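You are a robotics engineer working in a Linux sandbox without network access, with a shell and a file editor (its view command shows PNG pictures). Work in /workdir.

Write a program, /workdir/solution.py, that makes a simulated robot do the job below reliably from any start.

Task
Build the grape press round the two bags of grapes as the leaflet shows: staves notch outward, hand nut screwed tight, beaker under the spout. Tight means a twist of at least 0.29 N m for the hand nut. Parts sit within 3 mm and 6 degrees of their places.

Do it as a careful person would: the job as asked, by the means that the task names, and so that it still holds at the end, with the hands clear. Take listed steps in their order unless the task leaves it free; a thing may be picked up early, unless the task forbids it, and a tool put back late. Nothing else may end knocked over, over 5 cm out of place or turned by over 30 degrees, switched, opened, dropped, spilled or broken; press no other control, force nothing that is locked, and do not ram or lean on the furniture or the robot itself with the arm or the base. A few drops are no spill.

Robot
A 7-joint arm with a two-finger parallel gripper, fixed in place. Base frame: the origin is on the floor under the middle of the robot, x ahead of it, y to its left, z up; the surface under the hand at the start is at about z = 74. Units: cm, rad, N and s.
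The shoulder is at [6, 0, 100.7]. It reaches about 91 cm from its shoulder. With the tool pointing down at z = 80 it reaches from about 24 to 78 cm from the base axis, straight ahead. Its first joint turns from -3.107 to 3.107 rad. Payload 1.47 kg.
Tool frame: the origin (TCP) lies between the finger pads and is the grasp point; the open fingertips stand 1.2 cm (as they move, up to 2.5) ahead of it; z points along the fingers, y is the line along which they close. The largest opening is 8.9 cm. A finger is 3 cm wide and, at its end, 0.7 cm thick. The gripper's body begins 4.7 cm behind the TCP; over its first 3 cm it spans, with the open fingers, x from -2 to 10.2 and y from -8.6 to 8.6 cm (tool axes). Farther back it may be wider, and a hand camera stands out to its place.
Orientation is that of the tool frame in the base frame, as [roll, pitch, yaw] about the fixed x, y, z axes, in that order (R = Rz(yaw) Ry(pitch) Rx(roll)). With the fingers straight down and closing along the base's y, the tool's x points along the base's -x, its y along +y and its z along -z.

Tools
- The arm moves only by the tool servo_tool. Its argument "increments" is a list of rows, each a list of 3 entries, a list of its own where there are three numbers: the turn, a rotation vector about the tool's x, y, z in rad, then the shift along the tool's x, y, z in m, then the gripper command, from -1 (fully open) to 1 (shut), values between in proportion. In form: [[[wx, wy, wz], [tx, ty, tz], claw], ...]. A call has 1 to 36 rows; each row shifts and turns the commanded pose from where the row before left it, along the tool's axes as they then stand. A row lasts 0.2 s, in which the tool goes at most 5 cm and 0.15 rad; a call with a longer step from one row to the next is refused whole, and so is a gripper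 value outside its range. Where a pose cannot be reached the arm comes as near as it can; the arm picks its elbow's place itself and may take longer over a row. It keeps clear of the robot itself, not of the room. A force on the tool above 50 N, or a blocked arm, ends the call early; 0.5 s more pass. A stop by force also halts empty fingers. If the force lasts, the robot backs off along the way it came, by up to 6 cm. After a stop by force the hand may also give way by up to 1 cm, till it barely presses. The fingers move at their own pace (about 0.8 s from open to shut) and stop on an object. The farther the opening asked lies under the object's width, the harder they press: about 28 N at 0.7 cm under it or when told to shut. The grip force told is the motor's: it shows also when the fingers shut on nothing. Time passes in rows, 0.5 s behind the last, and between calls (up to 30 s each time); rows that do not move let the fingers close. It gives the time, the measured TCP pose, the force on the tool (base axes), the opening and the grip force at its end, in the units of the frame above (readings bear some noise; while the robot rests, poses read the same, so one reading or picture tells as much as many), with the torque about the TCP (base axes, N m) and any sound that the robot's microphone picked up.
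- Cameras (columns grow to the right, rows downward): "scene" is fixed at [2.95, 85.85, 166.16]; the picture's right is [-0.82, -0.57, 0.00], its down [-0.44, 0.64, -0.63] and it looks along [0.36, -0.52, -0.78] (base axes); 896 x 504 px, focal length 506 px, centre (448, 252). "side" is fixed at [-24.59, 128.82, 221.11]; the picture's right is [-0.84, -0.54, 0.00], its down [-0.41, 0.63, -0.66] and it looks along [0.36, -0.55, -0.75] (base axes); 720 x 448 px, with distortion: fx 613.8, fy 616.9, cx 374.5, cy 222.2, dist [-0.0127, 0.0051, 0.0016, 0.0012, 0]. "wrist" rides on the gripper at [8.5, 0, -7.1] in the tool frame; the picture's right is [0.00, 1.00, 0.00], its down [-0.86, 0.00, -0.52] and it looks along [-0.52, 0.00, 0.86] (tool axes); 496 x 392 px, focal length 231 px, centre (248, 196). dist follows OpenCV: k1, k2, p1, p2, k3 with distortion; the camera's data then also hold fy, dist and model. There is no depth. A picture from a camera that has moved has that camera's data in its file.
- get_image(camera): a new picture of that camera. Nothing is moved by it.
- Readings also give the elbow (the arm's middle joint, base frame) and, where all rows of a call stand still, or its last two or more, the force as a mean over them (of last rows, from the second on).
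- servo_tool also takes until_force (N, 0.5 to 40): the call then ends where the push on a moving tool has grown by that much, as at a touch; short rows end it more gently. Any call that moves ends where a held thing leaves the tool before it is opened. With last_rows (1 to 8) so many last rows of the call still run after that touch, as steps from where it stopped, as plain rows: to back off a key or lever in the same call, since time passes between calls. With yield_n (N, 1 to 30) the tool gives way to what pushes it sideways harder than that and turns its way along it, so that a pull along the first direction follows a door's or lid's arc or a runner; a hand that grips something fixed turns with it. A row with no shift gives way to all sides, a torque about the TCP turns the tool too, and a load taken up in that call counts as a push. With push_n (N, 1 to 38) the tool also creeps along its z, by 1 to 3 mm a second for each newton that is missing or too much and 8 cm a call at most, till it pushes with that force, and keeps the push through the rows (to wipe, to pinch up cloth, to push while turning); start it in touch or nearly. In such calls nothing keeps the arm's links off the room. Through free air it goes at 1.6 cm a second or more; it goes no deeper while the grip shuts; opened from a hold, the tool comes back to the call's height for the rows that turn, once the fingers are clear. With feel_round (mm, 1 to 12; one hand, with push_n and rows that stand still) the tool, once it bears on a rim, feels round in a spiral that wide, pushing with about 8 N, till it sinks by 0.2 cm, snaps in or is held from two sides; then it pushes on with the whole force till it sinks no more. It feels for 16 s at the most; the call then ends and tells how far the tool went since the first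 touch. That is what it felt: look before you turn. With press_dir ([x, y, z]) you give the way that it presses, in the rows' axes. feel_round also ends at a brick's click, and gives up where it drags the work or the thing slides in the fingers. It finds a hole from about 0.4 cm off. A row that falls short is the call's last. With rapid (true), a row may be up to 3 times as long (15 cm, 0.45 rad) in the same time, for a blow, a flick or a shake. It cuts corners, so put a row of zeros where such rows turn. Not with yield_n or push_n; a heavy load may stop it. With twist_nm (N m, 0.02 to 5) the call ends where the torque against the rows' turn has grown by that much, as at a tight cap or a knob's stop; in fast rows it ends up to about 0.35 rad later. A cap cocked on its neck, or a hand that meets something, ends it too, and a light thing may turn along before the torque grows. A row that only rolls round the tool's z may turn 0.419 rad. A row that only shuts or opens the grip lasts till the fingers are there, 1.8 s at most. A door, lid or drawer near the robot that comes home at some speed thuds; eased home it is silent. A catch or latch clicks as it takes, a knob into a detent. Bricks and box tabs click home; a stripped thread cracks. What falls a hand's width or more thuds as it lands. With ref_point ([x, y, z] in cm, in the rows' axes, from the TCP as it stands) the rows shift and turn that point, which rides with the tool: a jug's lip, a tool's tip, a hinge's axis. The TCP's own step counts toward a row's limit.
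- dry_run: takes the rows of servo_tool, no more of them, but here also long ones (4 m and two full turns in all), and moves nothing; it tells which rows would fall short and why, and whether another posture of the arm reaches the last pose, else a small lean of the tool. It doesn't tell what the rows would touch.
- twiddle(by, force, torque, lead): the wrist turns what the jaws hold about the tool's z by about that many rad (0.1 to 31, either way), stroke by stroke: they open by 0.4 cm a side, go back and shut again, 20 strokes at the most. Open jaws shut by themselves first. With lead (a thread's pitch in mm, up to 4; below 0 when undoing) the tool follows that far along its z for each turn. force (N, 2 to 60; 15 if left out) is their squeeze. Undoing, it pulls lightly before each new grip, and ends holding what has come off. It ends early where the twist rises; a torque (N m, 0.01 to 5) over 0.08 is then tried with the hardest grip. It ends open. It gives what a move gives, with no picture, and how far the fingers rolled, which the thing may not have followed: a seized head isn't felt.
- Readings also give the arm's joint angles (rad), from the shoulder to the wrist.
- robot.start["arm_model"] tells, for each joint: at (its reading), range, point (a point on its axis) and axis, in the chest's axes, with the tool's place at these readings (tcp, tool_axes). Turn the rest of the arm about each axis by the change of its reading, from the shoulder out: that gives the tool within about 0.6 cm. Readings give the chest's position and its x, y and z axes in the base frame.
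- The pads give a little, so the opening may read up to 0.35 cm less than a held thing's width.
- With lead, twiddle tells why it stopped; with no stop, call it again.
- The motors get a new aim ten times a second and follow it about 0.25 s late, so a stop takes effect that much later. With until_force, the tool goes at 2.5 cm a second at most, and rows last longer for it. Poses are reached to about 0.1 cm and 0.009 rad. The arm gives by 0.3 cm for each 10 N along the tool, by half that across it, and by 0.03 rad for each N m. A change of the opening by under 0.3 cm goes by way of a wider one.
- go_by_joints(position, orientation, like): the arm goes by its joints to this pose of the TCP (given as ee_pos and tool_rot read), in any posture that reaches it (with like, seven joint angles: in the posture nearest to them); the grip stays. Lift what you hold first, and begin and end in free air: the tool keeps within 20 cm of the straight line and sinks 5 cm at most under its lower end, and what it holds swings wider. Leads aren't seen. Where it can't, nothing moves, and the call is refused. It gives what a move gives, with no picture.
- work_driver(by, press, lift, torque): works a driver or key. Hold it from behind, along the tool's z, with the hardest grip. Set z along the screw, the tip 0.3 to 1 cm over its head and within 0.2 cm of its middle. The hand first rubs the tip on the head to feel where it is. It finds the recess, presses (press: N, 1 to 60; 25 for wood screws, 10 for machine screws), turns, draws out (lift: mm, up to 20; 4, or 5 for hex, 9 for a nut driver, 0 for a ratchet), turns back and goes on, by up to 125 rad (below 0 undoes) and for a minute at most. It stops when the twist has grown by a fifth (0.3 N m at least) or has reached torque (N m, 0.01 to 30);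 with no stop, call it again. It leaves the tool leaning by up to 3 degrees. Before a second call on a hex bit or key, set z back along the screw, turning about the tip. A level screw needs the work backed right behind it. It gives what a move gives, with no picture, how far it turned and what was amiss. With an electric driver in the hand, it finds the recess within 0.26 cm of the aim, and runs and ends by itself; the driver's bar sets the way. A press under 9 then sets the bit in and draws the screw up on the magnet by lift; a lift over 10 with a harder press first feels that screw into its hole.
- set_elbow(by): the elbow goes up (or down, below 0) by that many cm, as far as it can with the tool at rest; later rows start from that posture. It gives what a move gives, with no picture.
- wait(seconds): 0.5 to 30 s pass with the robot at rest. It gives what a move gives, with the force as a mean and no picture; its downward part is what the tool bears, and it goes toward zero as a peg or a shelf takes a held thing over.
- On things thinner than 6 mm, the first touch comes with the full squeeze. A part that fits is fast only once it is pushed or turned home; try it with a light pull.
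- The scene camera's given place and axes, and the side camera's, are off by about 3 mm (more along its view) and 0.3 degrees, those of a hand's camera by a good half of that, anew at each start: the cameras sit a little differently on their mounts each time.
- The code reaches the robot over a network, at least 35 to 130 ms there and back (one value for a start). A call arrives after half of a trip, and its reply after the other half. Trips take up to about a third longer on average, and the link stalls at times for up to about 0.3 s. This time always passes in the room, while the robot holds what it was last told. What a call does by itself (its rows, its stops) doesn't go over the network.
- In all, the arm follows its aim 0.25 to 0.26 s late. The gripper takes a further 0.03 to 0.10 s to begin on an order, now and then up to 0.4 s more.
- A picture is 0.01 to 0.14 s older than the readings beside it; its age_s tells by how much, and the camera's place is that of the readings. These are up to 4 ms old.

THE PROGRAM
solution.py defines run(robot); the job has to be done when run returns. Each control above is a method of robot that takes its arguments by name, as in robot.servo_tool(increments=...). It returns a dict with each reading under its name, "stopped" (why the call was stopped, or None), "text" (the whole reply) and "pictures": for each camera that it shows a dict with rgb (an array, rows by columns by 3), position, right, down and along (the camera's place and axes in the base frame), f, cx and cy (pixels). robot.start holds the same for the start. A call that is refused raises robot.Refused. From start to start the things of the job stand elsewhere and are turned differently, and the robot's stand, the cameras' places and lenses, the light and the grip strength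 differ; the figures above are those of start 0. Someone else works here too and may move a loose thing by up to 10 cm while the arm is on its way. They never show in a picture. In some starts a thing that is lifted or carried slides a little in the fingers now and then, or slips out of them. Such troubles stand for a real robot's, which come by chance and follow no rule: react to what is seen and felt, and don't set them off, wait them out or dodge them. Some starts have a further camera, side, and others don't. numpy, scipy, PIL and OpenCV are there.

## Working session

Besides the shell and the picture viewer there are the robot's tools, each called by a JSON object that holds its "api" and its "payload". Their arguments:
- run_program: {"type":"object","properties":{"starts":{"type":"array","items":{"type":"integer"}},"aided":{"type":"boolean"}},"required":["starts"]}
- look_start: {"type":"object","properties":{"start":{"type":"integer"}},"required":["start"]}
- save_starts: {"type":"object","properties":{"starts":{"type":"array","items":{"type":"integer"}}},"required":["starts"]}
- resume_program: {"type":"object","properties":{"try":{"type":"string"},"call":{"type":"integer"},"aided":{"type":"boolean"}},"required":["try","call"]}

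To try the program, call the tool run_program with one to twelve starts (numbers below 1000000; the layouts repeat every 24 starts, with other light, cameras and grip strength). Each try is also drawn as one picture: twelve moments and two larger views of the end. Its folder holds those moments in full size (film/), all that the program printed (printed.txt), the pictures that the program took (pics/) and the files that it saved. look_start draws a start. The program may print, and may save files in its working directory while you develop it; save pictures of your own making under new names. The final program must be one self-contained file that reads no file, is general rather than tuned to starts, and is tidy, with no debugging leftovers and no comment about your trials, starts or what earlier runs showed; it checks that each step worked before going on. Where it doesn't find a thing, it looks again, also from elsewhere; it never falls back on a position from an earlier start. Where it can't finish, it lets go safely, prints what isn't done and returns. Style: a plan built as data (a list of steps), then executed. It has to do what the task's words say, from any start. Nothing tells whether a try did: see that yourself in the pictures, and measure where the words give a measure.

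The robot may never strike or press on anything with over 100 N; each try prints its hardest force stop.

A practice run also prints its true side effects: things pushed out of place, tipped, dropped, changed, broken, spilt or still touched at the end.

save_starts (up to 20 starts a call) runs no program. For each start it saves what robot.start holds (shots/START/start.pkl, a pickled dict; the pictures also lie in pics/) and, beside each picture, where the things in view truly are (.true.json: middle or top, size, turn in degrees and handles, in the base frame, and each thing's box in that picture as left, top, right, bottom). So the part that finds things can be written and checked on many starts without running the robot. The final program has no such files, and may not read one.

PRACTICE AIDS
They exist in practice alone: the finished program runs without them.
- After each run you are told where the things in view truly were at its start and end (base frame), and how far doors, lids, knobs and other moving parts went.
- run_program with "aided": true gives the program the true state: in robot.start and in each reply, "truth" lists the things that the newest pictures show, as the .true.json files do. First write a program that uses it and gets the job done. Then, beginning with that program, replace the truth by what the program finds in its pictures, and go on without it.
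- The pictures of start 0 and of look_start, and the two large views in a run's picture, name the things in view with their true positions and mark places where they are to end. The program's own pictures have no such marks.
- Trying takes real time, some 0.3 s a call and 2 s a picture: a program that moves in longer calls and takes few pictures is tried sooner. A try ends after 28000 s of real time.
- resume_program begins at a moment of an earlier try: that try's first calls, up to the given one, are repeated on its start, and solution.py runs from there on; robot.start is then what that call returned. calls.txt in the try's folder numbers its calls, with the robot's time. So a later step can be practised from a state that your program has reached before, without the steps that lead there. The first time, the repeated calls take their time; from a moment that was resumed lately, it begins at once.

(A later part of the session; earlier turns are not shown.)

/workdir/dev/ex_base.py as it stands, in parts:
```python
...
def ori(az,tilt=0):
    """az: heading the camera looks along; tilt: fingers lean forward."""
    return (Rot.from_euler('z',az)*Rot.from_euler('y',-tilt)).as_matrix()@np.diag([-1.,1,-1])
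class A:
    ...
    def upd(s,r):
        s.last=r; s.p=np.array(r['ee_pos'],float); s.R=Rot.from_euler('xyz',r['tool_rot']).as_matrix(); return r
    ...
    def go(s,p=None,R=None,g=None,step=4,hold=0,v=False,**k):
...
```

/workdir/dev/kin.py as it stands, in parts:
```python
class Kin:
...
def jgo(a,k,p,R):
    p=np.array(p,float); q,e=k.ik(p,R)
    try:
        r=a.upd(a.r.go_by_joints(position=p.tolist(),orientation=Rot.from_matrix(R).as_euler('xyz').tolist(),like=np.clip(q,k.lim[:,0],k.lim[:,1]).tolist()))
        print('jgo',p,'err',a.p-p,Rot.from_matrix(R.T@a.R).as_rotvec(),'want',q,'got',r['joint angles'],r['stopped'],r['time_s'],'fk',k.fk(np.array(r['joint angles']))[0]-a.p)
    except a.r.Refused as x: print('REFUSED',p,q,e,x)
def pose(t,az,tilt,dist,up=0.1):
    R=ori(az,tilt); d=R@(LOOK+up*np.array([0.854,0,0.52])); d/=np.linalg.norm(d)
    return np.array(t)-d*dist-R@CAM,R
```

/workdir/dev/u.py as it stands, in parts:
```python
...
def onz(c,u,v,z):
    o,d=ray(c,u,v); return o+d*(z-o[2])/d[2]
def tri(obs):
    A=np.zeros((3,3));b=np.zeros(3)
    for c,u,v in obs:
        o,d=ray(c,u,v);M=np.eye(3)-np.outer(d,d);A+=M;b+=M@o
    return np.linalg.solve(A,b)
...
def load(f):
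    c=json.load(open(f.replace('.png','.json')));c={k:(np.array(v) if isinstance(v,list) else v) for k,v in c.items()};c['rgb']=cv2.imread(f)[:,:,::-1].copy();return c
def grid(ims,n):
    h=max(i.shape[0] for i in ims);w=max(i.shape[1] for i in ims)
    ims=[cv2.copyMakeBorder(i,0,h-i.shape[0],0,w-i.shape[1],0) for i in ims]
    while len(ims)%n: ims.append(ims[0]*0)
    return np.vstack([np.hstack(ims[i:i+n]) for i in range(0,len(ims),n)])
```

View /workdir/v/a.png

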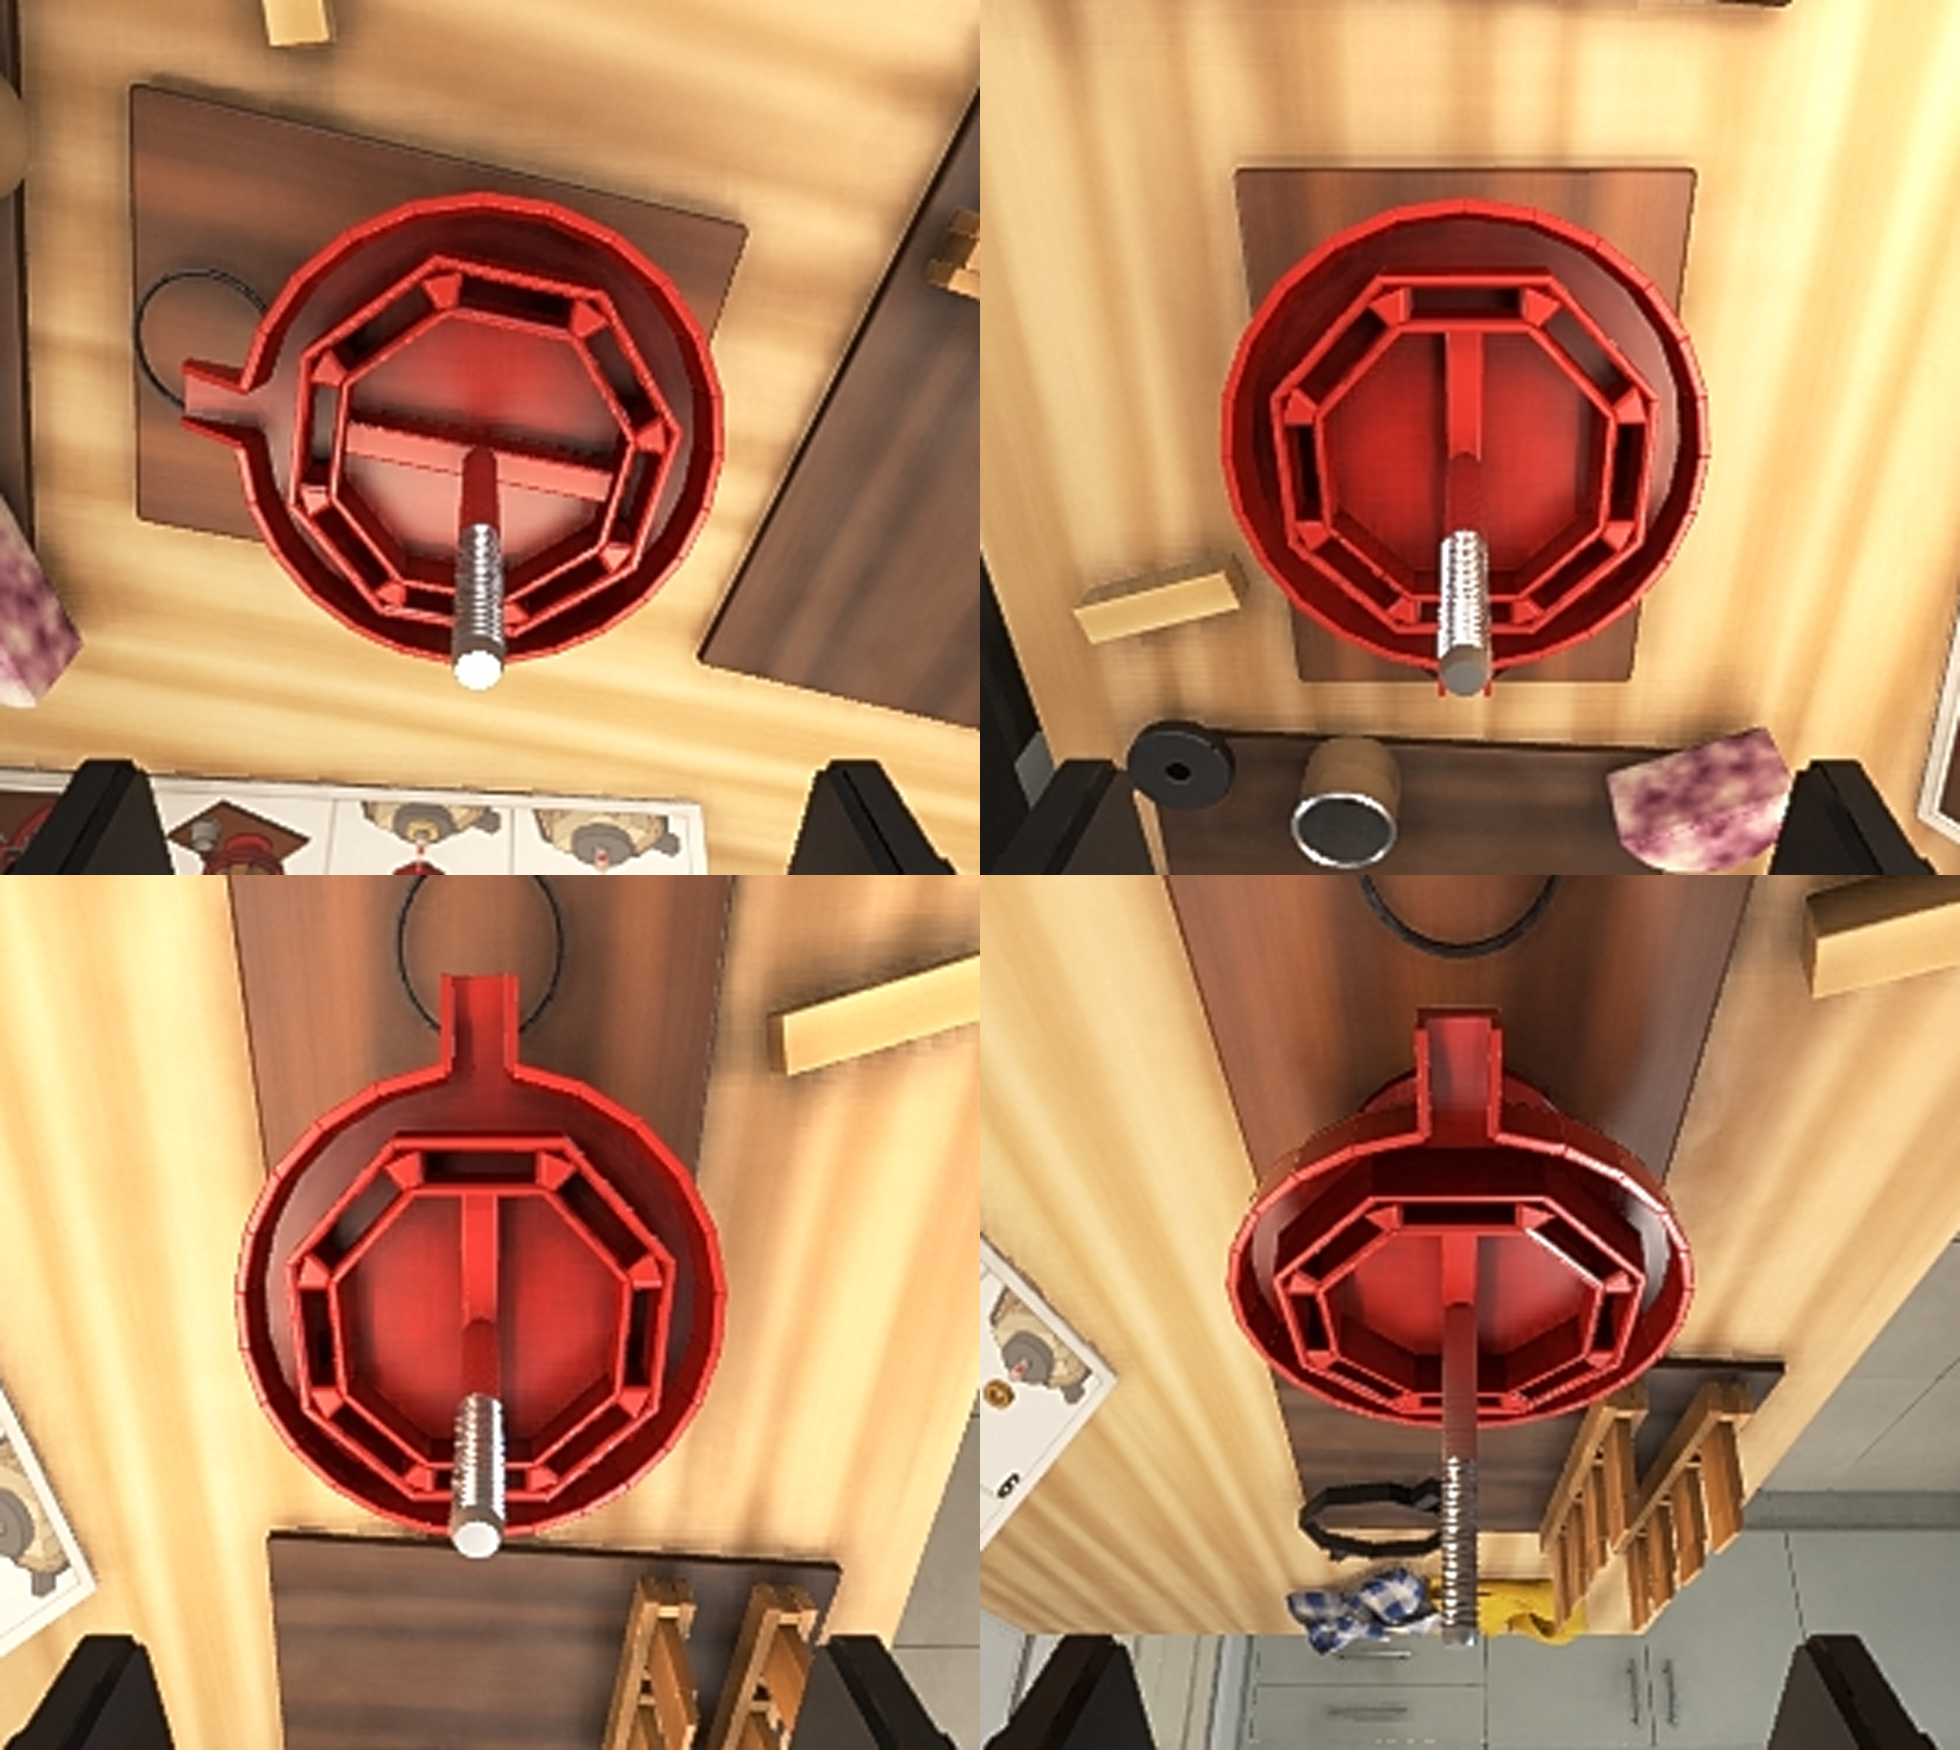

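View /workdir/v/b.png

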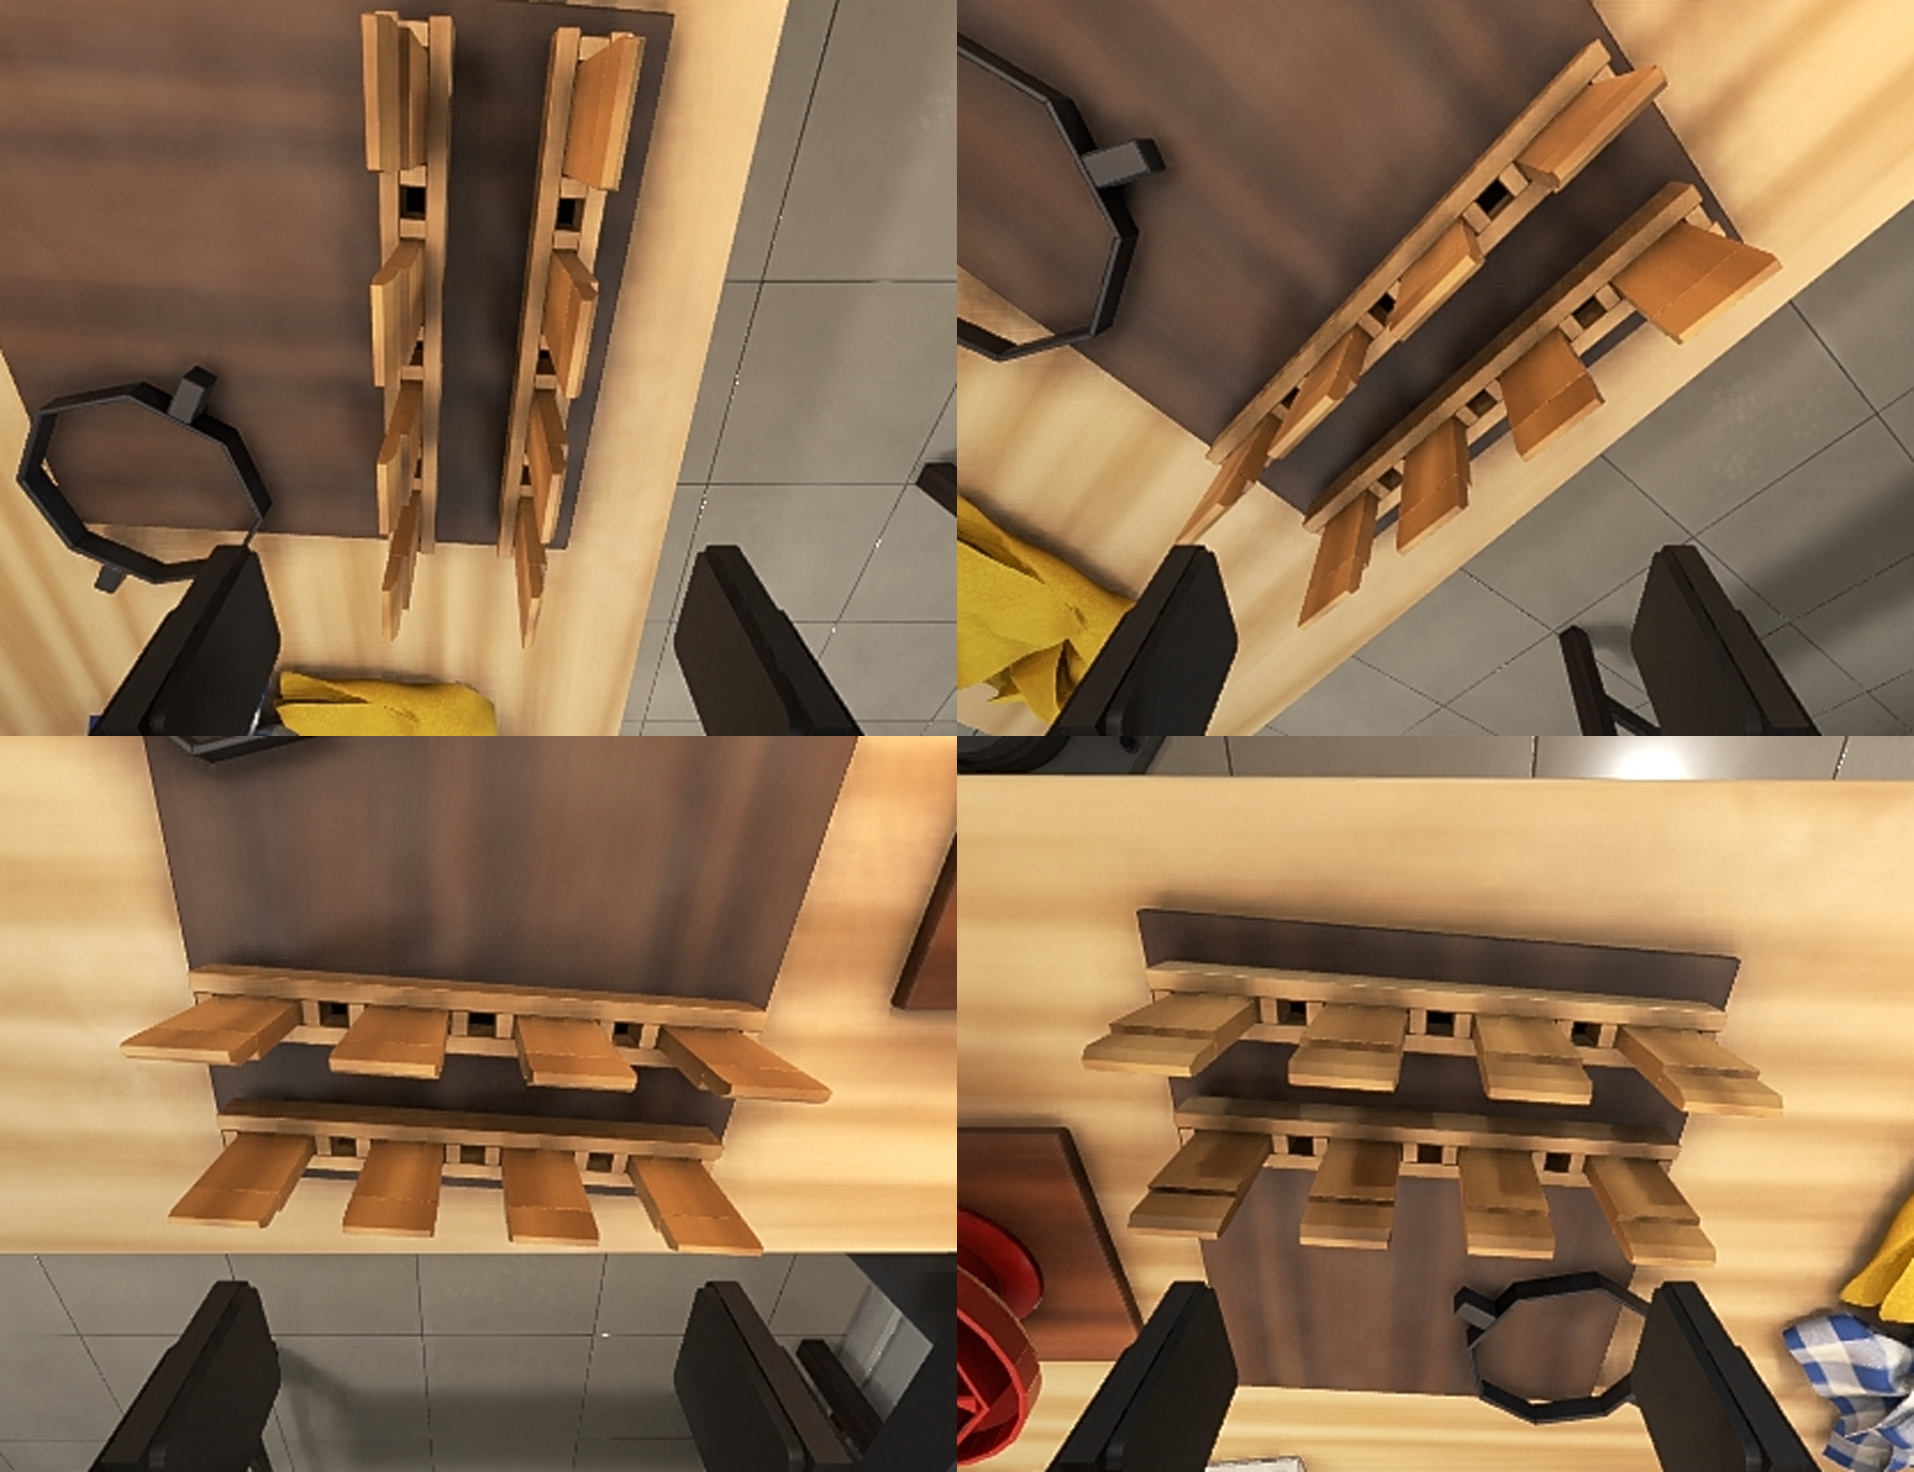

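View /workdir/v/c.png

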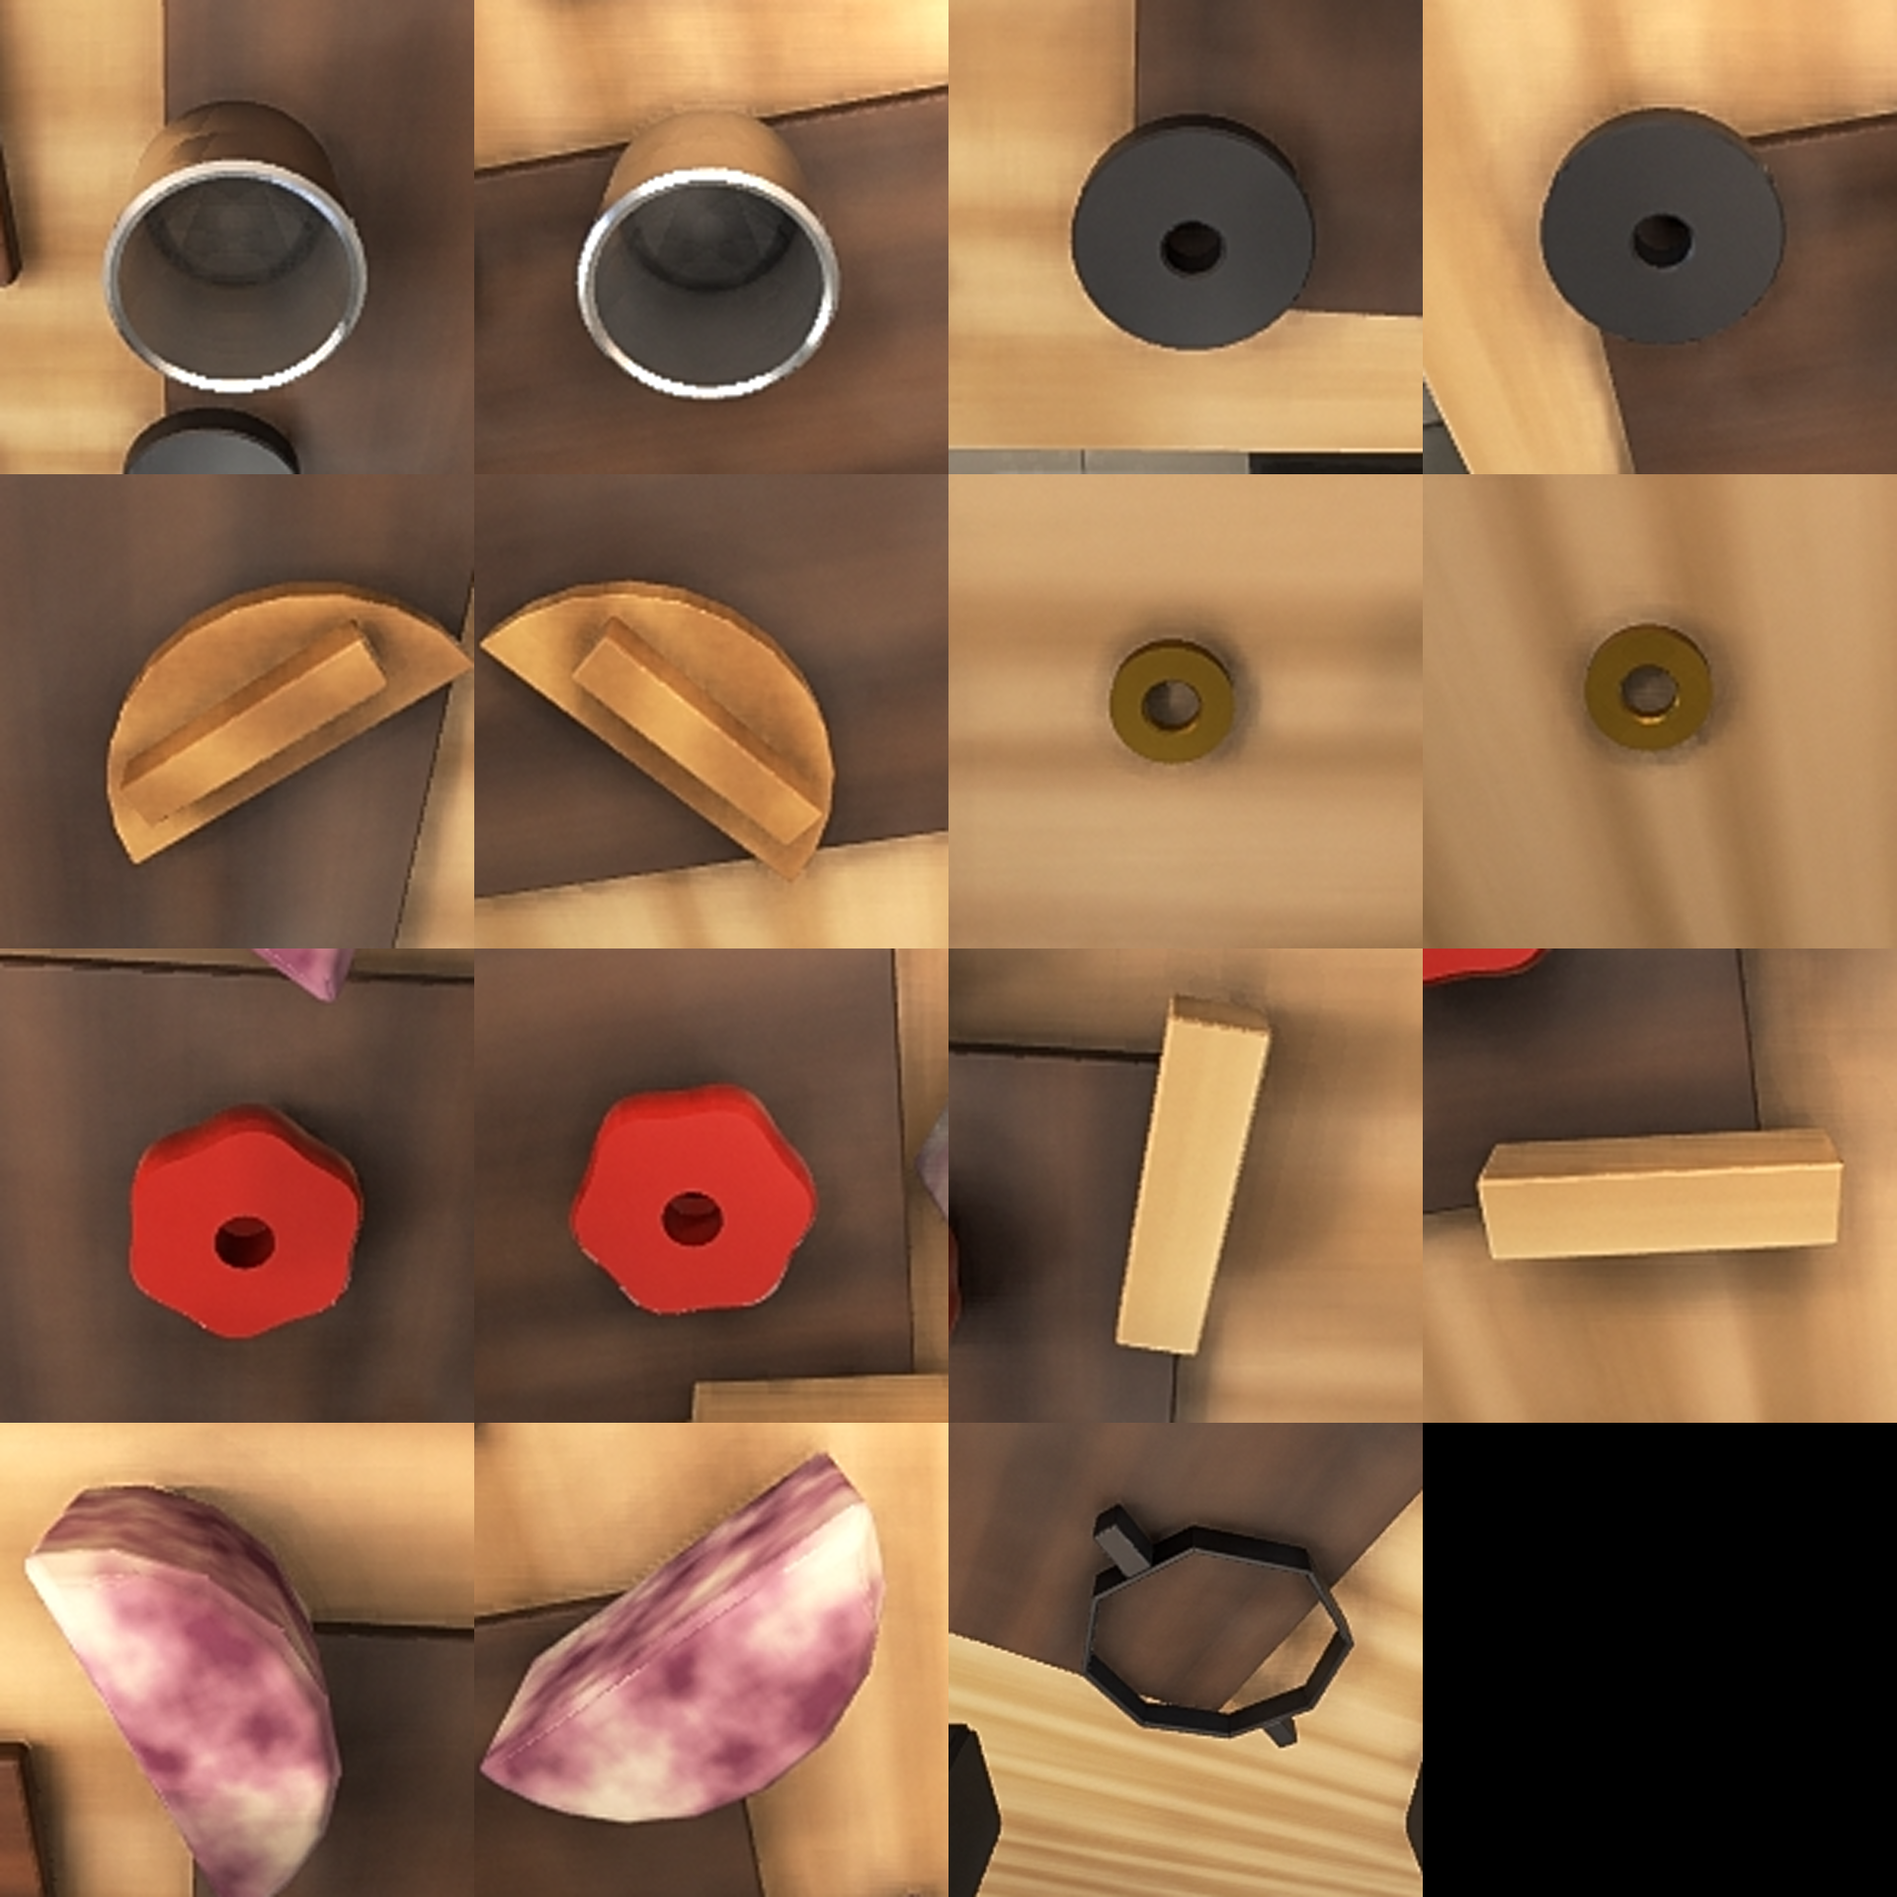

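```bash
cd /workdir
cd dev; python3 - <<'E'
from u import *
P=pickle.load(open('/workdir/runs/005_start0/pics.pkl','rb'))
for c in P[3:30:3]:
    print(c['R'].T@(c['position']-c['p']),c['R'].T@c['along'],c['R'].T@c['right'],c['age_s'])
o=lambda i,u,v:(P[i],110+(u%980)/3.5,20+(v%875)/3.5)
print('oct',tri([o(7,1378,270),o(11,549,1500),o(5,682,430)]),tri([o(7,1550,268),o(11,410,1500),o(5,637,568)]))
print('oct2',tri([o(18,1369,1197),o(11,395,1139),o(5,292,503)]),tri([o(18,1549,1196),o(11,567,1137),o(5,302,357)]))
print('inner',tri([o(18,1393,1233),o(11,418,1195)]),tri([o(18,1527,1233),o(11,543,1194)]))
print('top',tri([o(7,1465,676),o(11,477,1538),o(5,478,668)]))
print('thread start',tri([o(18,1459,1460),o(5,482,535)]))
print('spout top',tri([o(18,1415,1030),o(11,442,975),o(5,181,425)]),tri([o(18,1503,1030),o(11,517,975),o(5,183,368)]))
print('spout bot',tri([o(18,1501,1008),o(5,187,358)]))
print('rim',tri([o(18,1489,1143),o(11,506,1078),o(5,254,392)]))
print('rib',tri([o(18,1475,1236),o(11,497,1196),o(5,350,423)]))
print('board',[onz(*o(5,u,v),75.1) for u,v in ((133,87),(748,230),(138,518))],onz(*o(7,1237,170),75.1),onz(*o(7,1696,170),75.1),tri([o(5,748,230),o(7,1237,170)]))
o=lambda i,u,v:(P[i],40+(u%957)/2.3,(v%736)/2.3)
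print('rack board',[onz(*o(16,u,v),75.1) for u,v in ((1138,910),(1740,958))])
E
```

```text
[ 8.404  0.055 -7.102] [-0.518  0.     0.855] [-0.001  1.    -0.001] 0.087
[ 8.475  0.045 -7.1  ] [-0.517  0.003  0.856] [ 0.003  1.    -0.002] 0.067
[ 8.54  -0.057 -7.09 ] [-0.515  0.001  0.857] [ 0.002  1.    -0.   ] 0.086
[ 8.464 -0.013 -6.943] [-0.517  0.001  0.856] [0.002 1.    0.   ] 0.077
[ 8.556  0.05  -7.067] [-0.516  0.001  0.857] [ 0.001  1.    -0.001] 0.063
[ 8.513 -0.077 -7.044] [-0.518  0.003  0.855] [ 0.003  1.    -0.002] 0.074
[ 8.555 -0.075 -7.073] [-0.517  0.001  0.856] [0.002 1.    0.001] 0.08
[ 8.544 -0.059 -7.053] [-0.517  0.001  0.856] [ 0.001  1.    -0.   ] 0.074
[ 8.575  0.07  -7.077] [-0.517  0.     0.856] [0.002 1.    0.001] 0.064
oct [43.984 39.165 83.362] [49.132 39.216 83.348]
oct2 [49.14  26.771 83.221] [44.007 26.684 83.326]
inner [48.531 28.348 83.141] [44.524 28.315 83.169]
top [46.547 32.88  95.087]
thread start [46.523 32.946 88.734]
spout top [47.657 22.589 81.777] [45.53  22.604 81.83 ]
spout bot [45.52  22.499 81.047]
rim [45.737 25.187 82.773]
rib [46.021 28.406 83.173]
board [array([38.284, 18.717, 75.1  ]), array([38.241, 41.609, 75.1  ]), array([55.168, 18.632, 75.1  ])] [38.172 41.443 75.1  ] [55.043 41.465 75.1  ] [38.245 41.473 75.482]
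rack board [array([27.816, 48.673, 75.1  ]), array([29.54 , 74.348, 75.1  ])]
```

```bash
cd /workdir/dev; cat ex_base.py kin.py > ../solution.py; cat >> ../solution.py <<'E'
def run(robot):
    a=A(robot);k=Kin(robot.start)
    pics=[]
    def snap(name,cam='wrist'):
        p0=a.p; a.upd(robot.wait(seconds=0.5))
        r=robot.get_image(camera=cam); c=r['pictures'][cam]; c['p']=a.p;c['R']=a.R;c['name']=name;c['q']=a.last['joint angles'];c['opening']=a.last['opening']
        print('SNAP',name,a.p-p0,a.R.T@(c['position']-a.p),a.last['opening'])
        pics.append(c)
    def see(name,*x):
        p,R=pose(*x); jgo(a,k,p,R); snap(name)
    def side(name,t,az,tilt,d):
        p,R=pose(t,az,tilt,d,0.2); jgo(a,k,p+[0,0,18],R); jgo(a,k,p,R); snap(name); jgo(a,k,p+[0,0,18],R)
    jgo(a,k,[45,10,110],ori(-0.1))
    for az in (0.2,-0.6,-1.57,-2.35,3.14,2.35,1.57):
        see('press',[46.4,33,86],az,0,25,0.15)
    see('press',[46.4,33,84],2.5,-0.3,25,0.3)
    see('press',[46.4,33,84],3.14,0.3,27,0.3)
    see('press',[46.4,40,84],3.14,0,27,0.3)
    see('press',[46.4,26,84],3.14,0,27,0.3)
    jgo(a,k,[42,5,110],ori(2))
    side('press',[46.4,30,81],1.3,0.85,22)
    side('bag',[62.3,-3.2,77],-1.9,0.75,14)
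    side('bag',[62.3,-3.2,77],2.54,0.75,14)
    side('bag',[62.3,-3.2,77],0.98,0.75,14)
    side('bag',[59,12.5,78],-0.1,0.75,14)
    side('nut',[53.4,-4.4,76.5],-1.57,0.75,14)
    side('plate',[40.4,-6.7,76.4],2.16,0.75,14)
    side('washer',[39.6,-20,74.5],3.14,0.7,14)
    side('disc',[31.2,13.5,75.5],1.57,0.7,14)
    side('beaker',[40.4,12.5,77.4],1.57,0.7,14)
    jgo(a,k,[42,5,110],ori(3.14))
    jgo(a,k,[40,55,110],ori(3.14))
    side('stave',[31,51.9,82.5],1.5,0.6,12.5)
    side('stave',[31,51.9,82.5],0.5,0.6,12.5)
    side('hoop',[53.2,69.5,76],1.57,0.6,20)
    side('hoop',[53.2,69.5,76],1.7,0.35,17)
    jgo(a,k,[25,45,110],ori(2.2))
    for g in (-1,-0.5,0,0.5,0.7,1):
        a.go(g=g,hold=4); snap('grip')
        if g in (-1,0.7): snap('gs','scene')
    pickle.dump(pics,open('pics.pkl','wb'))
    print(' '*3000)
E
```

```text
(no output)
```

{"api": "run_program", "payload": {"starts": [0], "aided": true}}

```text
start 0: the program ran to its end; ended at 149 s after 130 calls; force stops 0; side effects: none; picture: runs/006_start0/film.png
truly, at the start (base frame, cm): juice beaker middle [40.4, 12.5, 77.4], turned -86.0 degrees; bag of grapes middle [59.0, 12.5, 78.0], turned -157.0 degrees; half round plate middle [24.6, -11.5, 75.3], turned 124.0 degrees; press block middle [55.1, -12.4, 76.2], turned -10.0 degrees; bag of grapes middle [62.3, -3.2, 76.9], turned -124.0 degrees; half round plate middle [40.4, -6.7, 76.4], turned -56.0 degrees; press block middle [31.9, 23.4, 75.1], turned -165.0 degrees; basket stave middle [32.3, 70.5, 79.7], turned -94.0 degrees; basket stave middle [31.9, 64.3, 79.7], turned -94.0 degrees; basket stave middle [31.5, 58.1, 79.7], turned -94.0 degrees; basket stave middle [31.0, 51.9, 79.7], turned -94.0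 degrees; basket stave middle [38.5, 70.1, 79.7], turned -94.0 degrees; basket stave middle [38.1, 63.9, 79.7], turned -94.0 degrees; basket stave middle [37.6, 57.7, 79.7], turned -94.0 degrees; basket stave middle [37.2, 51.5, 79.7], turned -94.0 degrees; basket hoop middle [53.2, 69.5, 75.9], turned 56.0 degrees
truly, at the end (base frame, cm): juice beaker middle [40.4, 12.5, 77.4], turned -86.0 degrees; bag of grapes middle [59.0, 12.5, 78.0], turned -157.0 degrees; half round plate middle [24.6, -11.5, 75.3], turned 124.0 degrees; press block middle [55.1, -12.4, 76.2], turned -10.0 degrees; bag of grapes middle [62.3, -3.2, 76.9], turned -124.0 degrees; half round plate middle [40.4, -6.7, 76.4], turned -56.0 degrees; press block middle [31.9, 23.4, 75.1], turned -165.0 degrees; basket stave middle [32.3, 70.5, 79.7], turned -94.0 degrees; basket stave middle [31.9, 64.3, 79.7], turned -94.0 degrees; basket stave middle [31.5, 58.1, 79.7], turned -94.0 degrees; basket stave middle [31.0, 51.9, 79.7], turned -94.0 degrees; basket stave middle [38.5, 70.1, 79.7], turned -94.0 degrees; basket stave middle [38.1, 63.9, 79.7], turned -94.0 degrees; basket stave middle [37.6, 57.7, 79.7], turned -94.0 degrees; basket stave middle [37.2, 51.5, 79.7], turned -94.0 degrees; basket hoop middle [53.2, 69.5, 75.9], turned 56.0 degrees
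```

```bash
cd /workdir/dev; grep -E 'SNAP|REF|stopped' ../runs/006_start0/printed.txt | cut -c1-250| sed 's/  */ /g'; python3 - <<'E'
from u import *
P=pickle.load(open('/workdir/runs/006_start0/pics.pkl','rb'))
print([(i,c['name']) for i,c in enumerate(P)][11:])
f=lambda c:cv2.resize(c['rgb'][:,:,::-1][70:230,168:328][::-1,::-1],None,fx=2.6,fy=2.6,interpolation=cv2.INTER_CUBIC)
cv2.imwrite('../v/c.png',grid([f(c) for c in P[11:] if c['name'][0]!='g'],4))
E
```

```text
SNAP press [0. 0. 0.01] [ 8.451 0.039 -7.07 ] 8.92
SNAP press [-0.02 0.05 0.01] [ 8.48 0.06 -7.107] 8.92
SNAP press [0. 0. 0.] [ 8.536 0.004 -7.077] 8.92
SNAP press [ 0. -0.01 0. ] [ 8.578 -0.009 -7.044] 8.92
SNAP press [-0.01 0.02 -0.01] [ 8.556 -0.03 -7.067] 8.92
SNAP press [-0.02 0.01 -0.02] [ 8.499 -0.084 -7.077] 8.92
SNAP press [ 0.01 0.05 -0.02] [ 8.446 -0.043 -7.067] 8.92
SNAP press [ 0.01 -0.02 0. ] [ 8.513 -0.086 -7.057] 8.92
SNAP press [-0.01 0. 0. ] [ 8.567 -0.045 -7.087] 8.92
SNAP press [0. 0.02 0.03] [ 8.543 -0.079 -7.069] 8.92
SNAP press [ 0. -0.02 0.05] [ 8.526 -0.039 -7.077] 8.92
SNAP press [0.01 0.04 0. ] [ 8.467 -0.042 -7.014] 8.92
SNAP bag [0.01 0.01 0.03] [ 8.55 0.015 -7.124] 8.92
REFUSED [ 63.467 -4.001 101.955] [-0.21 0.844 0. 0.76 0.305 2.179 0.477] 0.16872571868286315 it found no way there; nothing moved
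REFUSED [63.467 -4.001 83.955] [-0.206 1.341 0. 0.332 0.311 2.15 0.471] 0.08739792809870674 it found no way there; nothing moved
SNAP bag [-0.03 0.02 0. ] [ 8.539 0.036 -7.127] 8.92
REFUSED [ 63.467 -4.001 101.955] [-0.21 0.844 0. 0.76 0.305 2.179 0.477] 0.16872571868286315 it found no way there; nothing moved
SNAP bag [-0.01 0.04 0. ] [ 8.481 -0.008 -7.015] 8.92
SNAP bag [-0.02 0.01 0. ] [ 8.479 0.061 -7.043] 8.92
SNAP nut [0.01 0. 0.04] [ 8.551 0.074 -7.107] 8.92
SNAP plate [0.01 0.01 0.03] [ 8.482 -0.056 -7.041] 8.92
SNAP washer [0.01 0.01 0.01] [ 8.534 -0.054 -7.114] 8.92
SNAP disc [-0.02 0. -0.01] [ 8.466 -0.058 -7.039] 8.92
SNAP beaker [0. 0.01 0.04] [ 8.458 -0.04 -7.033] 8.92
REFUSED [ 40. 55. 110.] [1.017 0.693 0. 0.7 0. 1.738 1.019] 0.03658118417350901 it found no way there; nothing moved
SNAP stave [ 0. 0.01 -0.02] [ 8.471 -0.016 -7.055] 8.92
SNAP stave [ 0.01 -0.03 0. ] [ 8.468 0.031 -7.027] 8.92
REFUSED [ 53.196 64.261 104.581] [0.83 1.118 0. 0.303 0.405 1.274 2.373] 0.02095713288063147 it found no way there; nothing moved
SNAP hoop [-0.01 0. -0.01] [ 8.46 -0.034 -7.032] 8.92
REFUSED [ 53.196 64.261 104.581] [0.83 1.118 0. 0.303 0.405 1.274 2.373] 0.02095713288063147 it found no way there; nothing moved
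REFUSED [ 53.268 68.978 103.252] [0.904 0.905 0. 0.7 0.235 1.255 2.315] 0.2208632494210351 it found no way there; nothing moved
REFUSED [53.268 68.978 85.252] [0.904 1.519 0. 0.025 0.243 1.303 2.327] 0.12940326922935602 it found no way there; nothing moved
SNAP hoop [ 0. 0. -0.01] [ 8.454 -0.034 -7.041] 8.92
REFUSED [ 53.268 68.978 103.252] [0.904 0.905 0. 0.7 0.235 1.255 2.315] 0.2208632494210351 it found no way there; nothing moved
SNAP grip [0.01 0. 0. ] [ 8.49 -0.054 -7.063] 8.92
SNAP gs [0. 0. 0.] [-45.898 -6.312 -56.252] 8.92
SNAP grip [0. 0. 0.] [ 8.49 -0.054 -7.063] 6.7
SNAP grip [0. 0. 0.] [ 8.49 -0.054 -7.063] 4.48
SNAP grip [0. 0. 0.] [ 8.49 -0.054 -7.063] 2.18
SNAP grip [0. 0. 0.] [ 8.49 -0.054 -7.063] 1.26
SNAP gs [0. 0. 0.] [-45.898 -6.312 -56.252] 1.26
SNAP grip [0. 0. 0.] [ 8.49 -0.054 -7.063] 0.0
[(11, 'press'), (12, 'bag'), (13, 'bag'), (14, 'bag'), (15, 'bag'), (16, 'nut'), (17, 'plate'), (18, 'washer'), (19, 'disc'), (20, 'beaker'), (21, 'stave'), (22, 'stave'), (23, 'hoop'), (24, 'hoop'), (25, 'grip'), (26, 'gs'), (27, 'grip'), (28, 'grip'), (29, 'grip'), (30, 'grip'), (31, 'gs'), (32, 'grip')]
```

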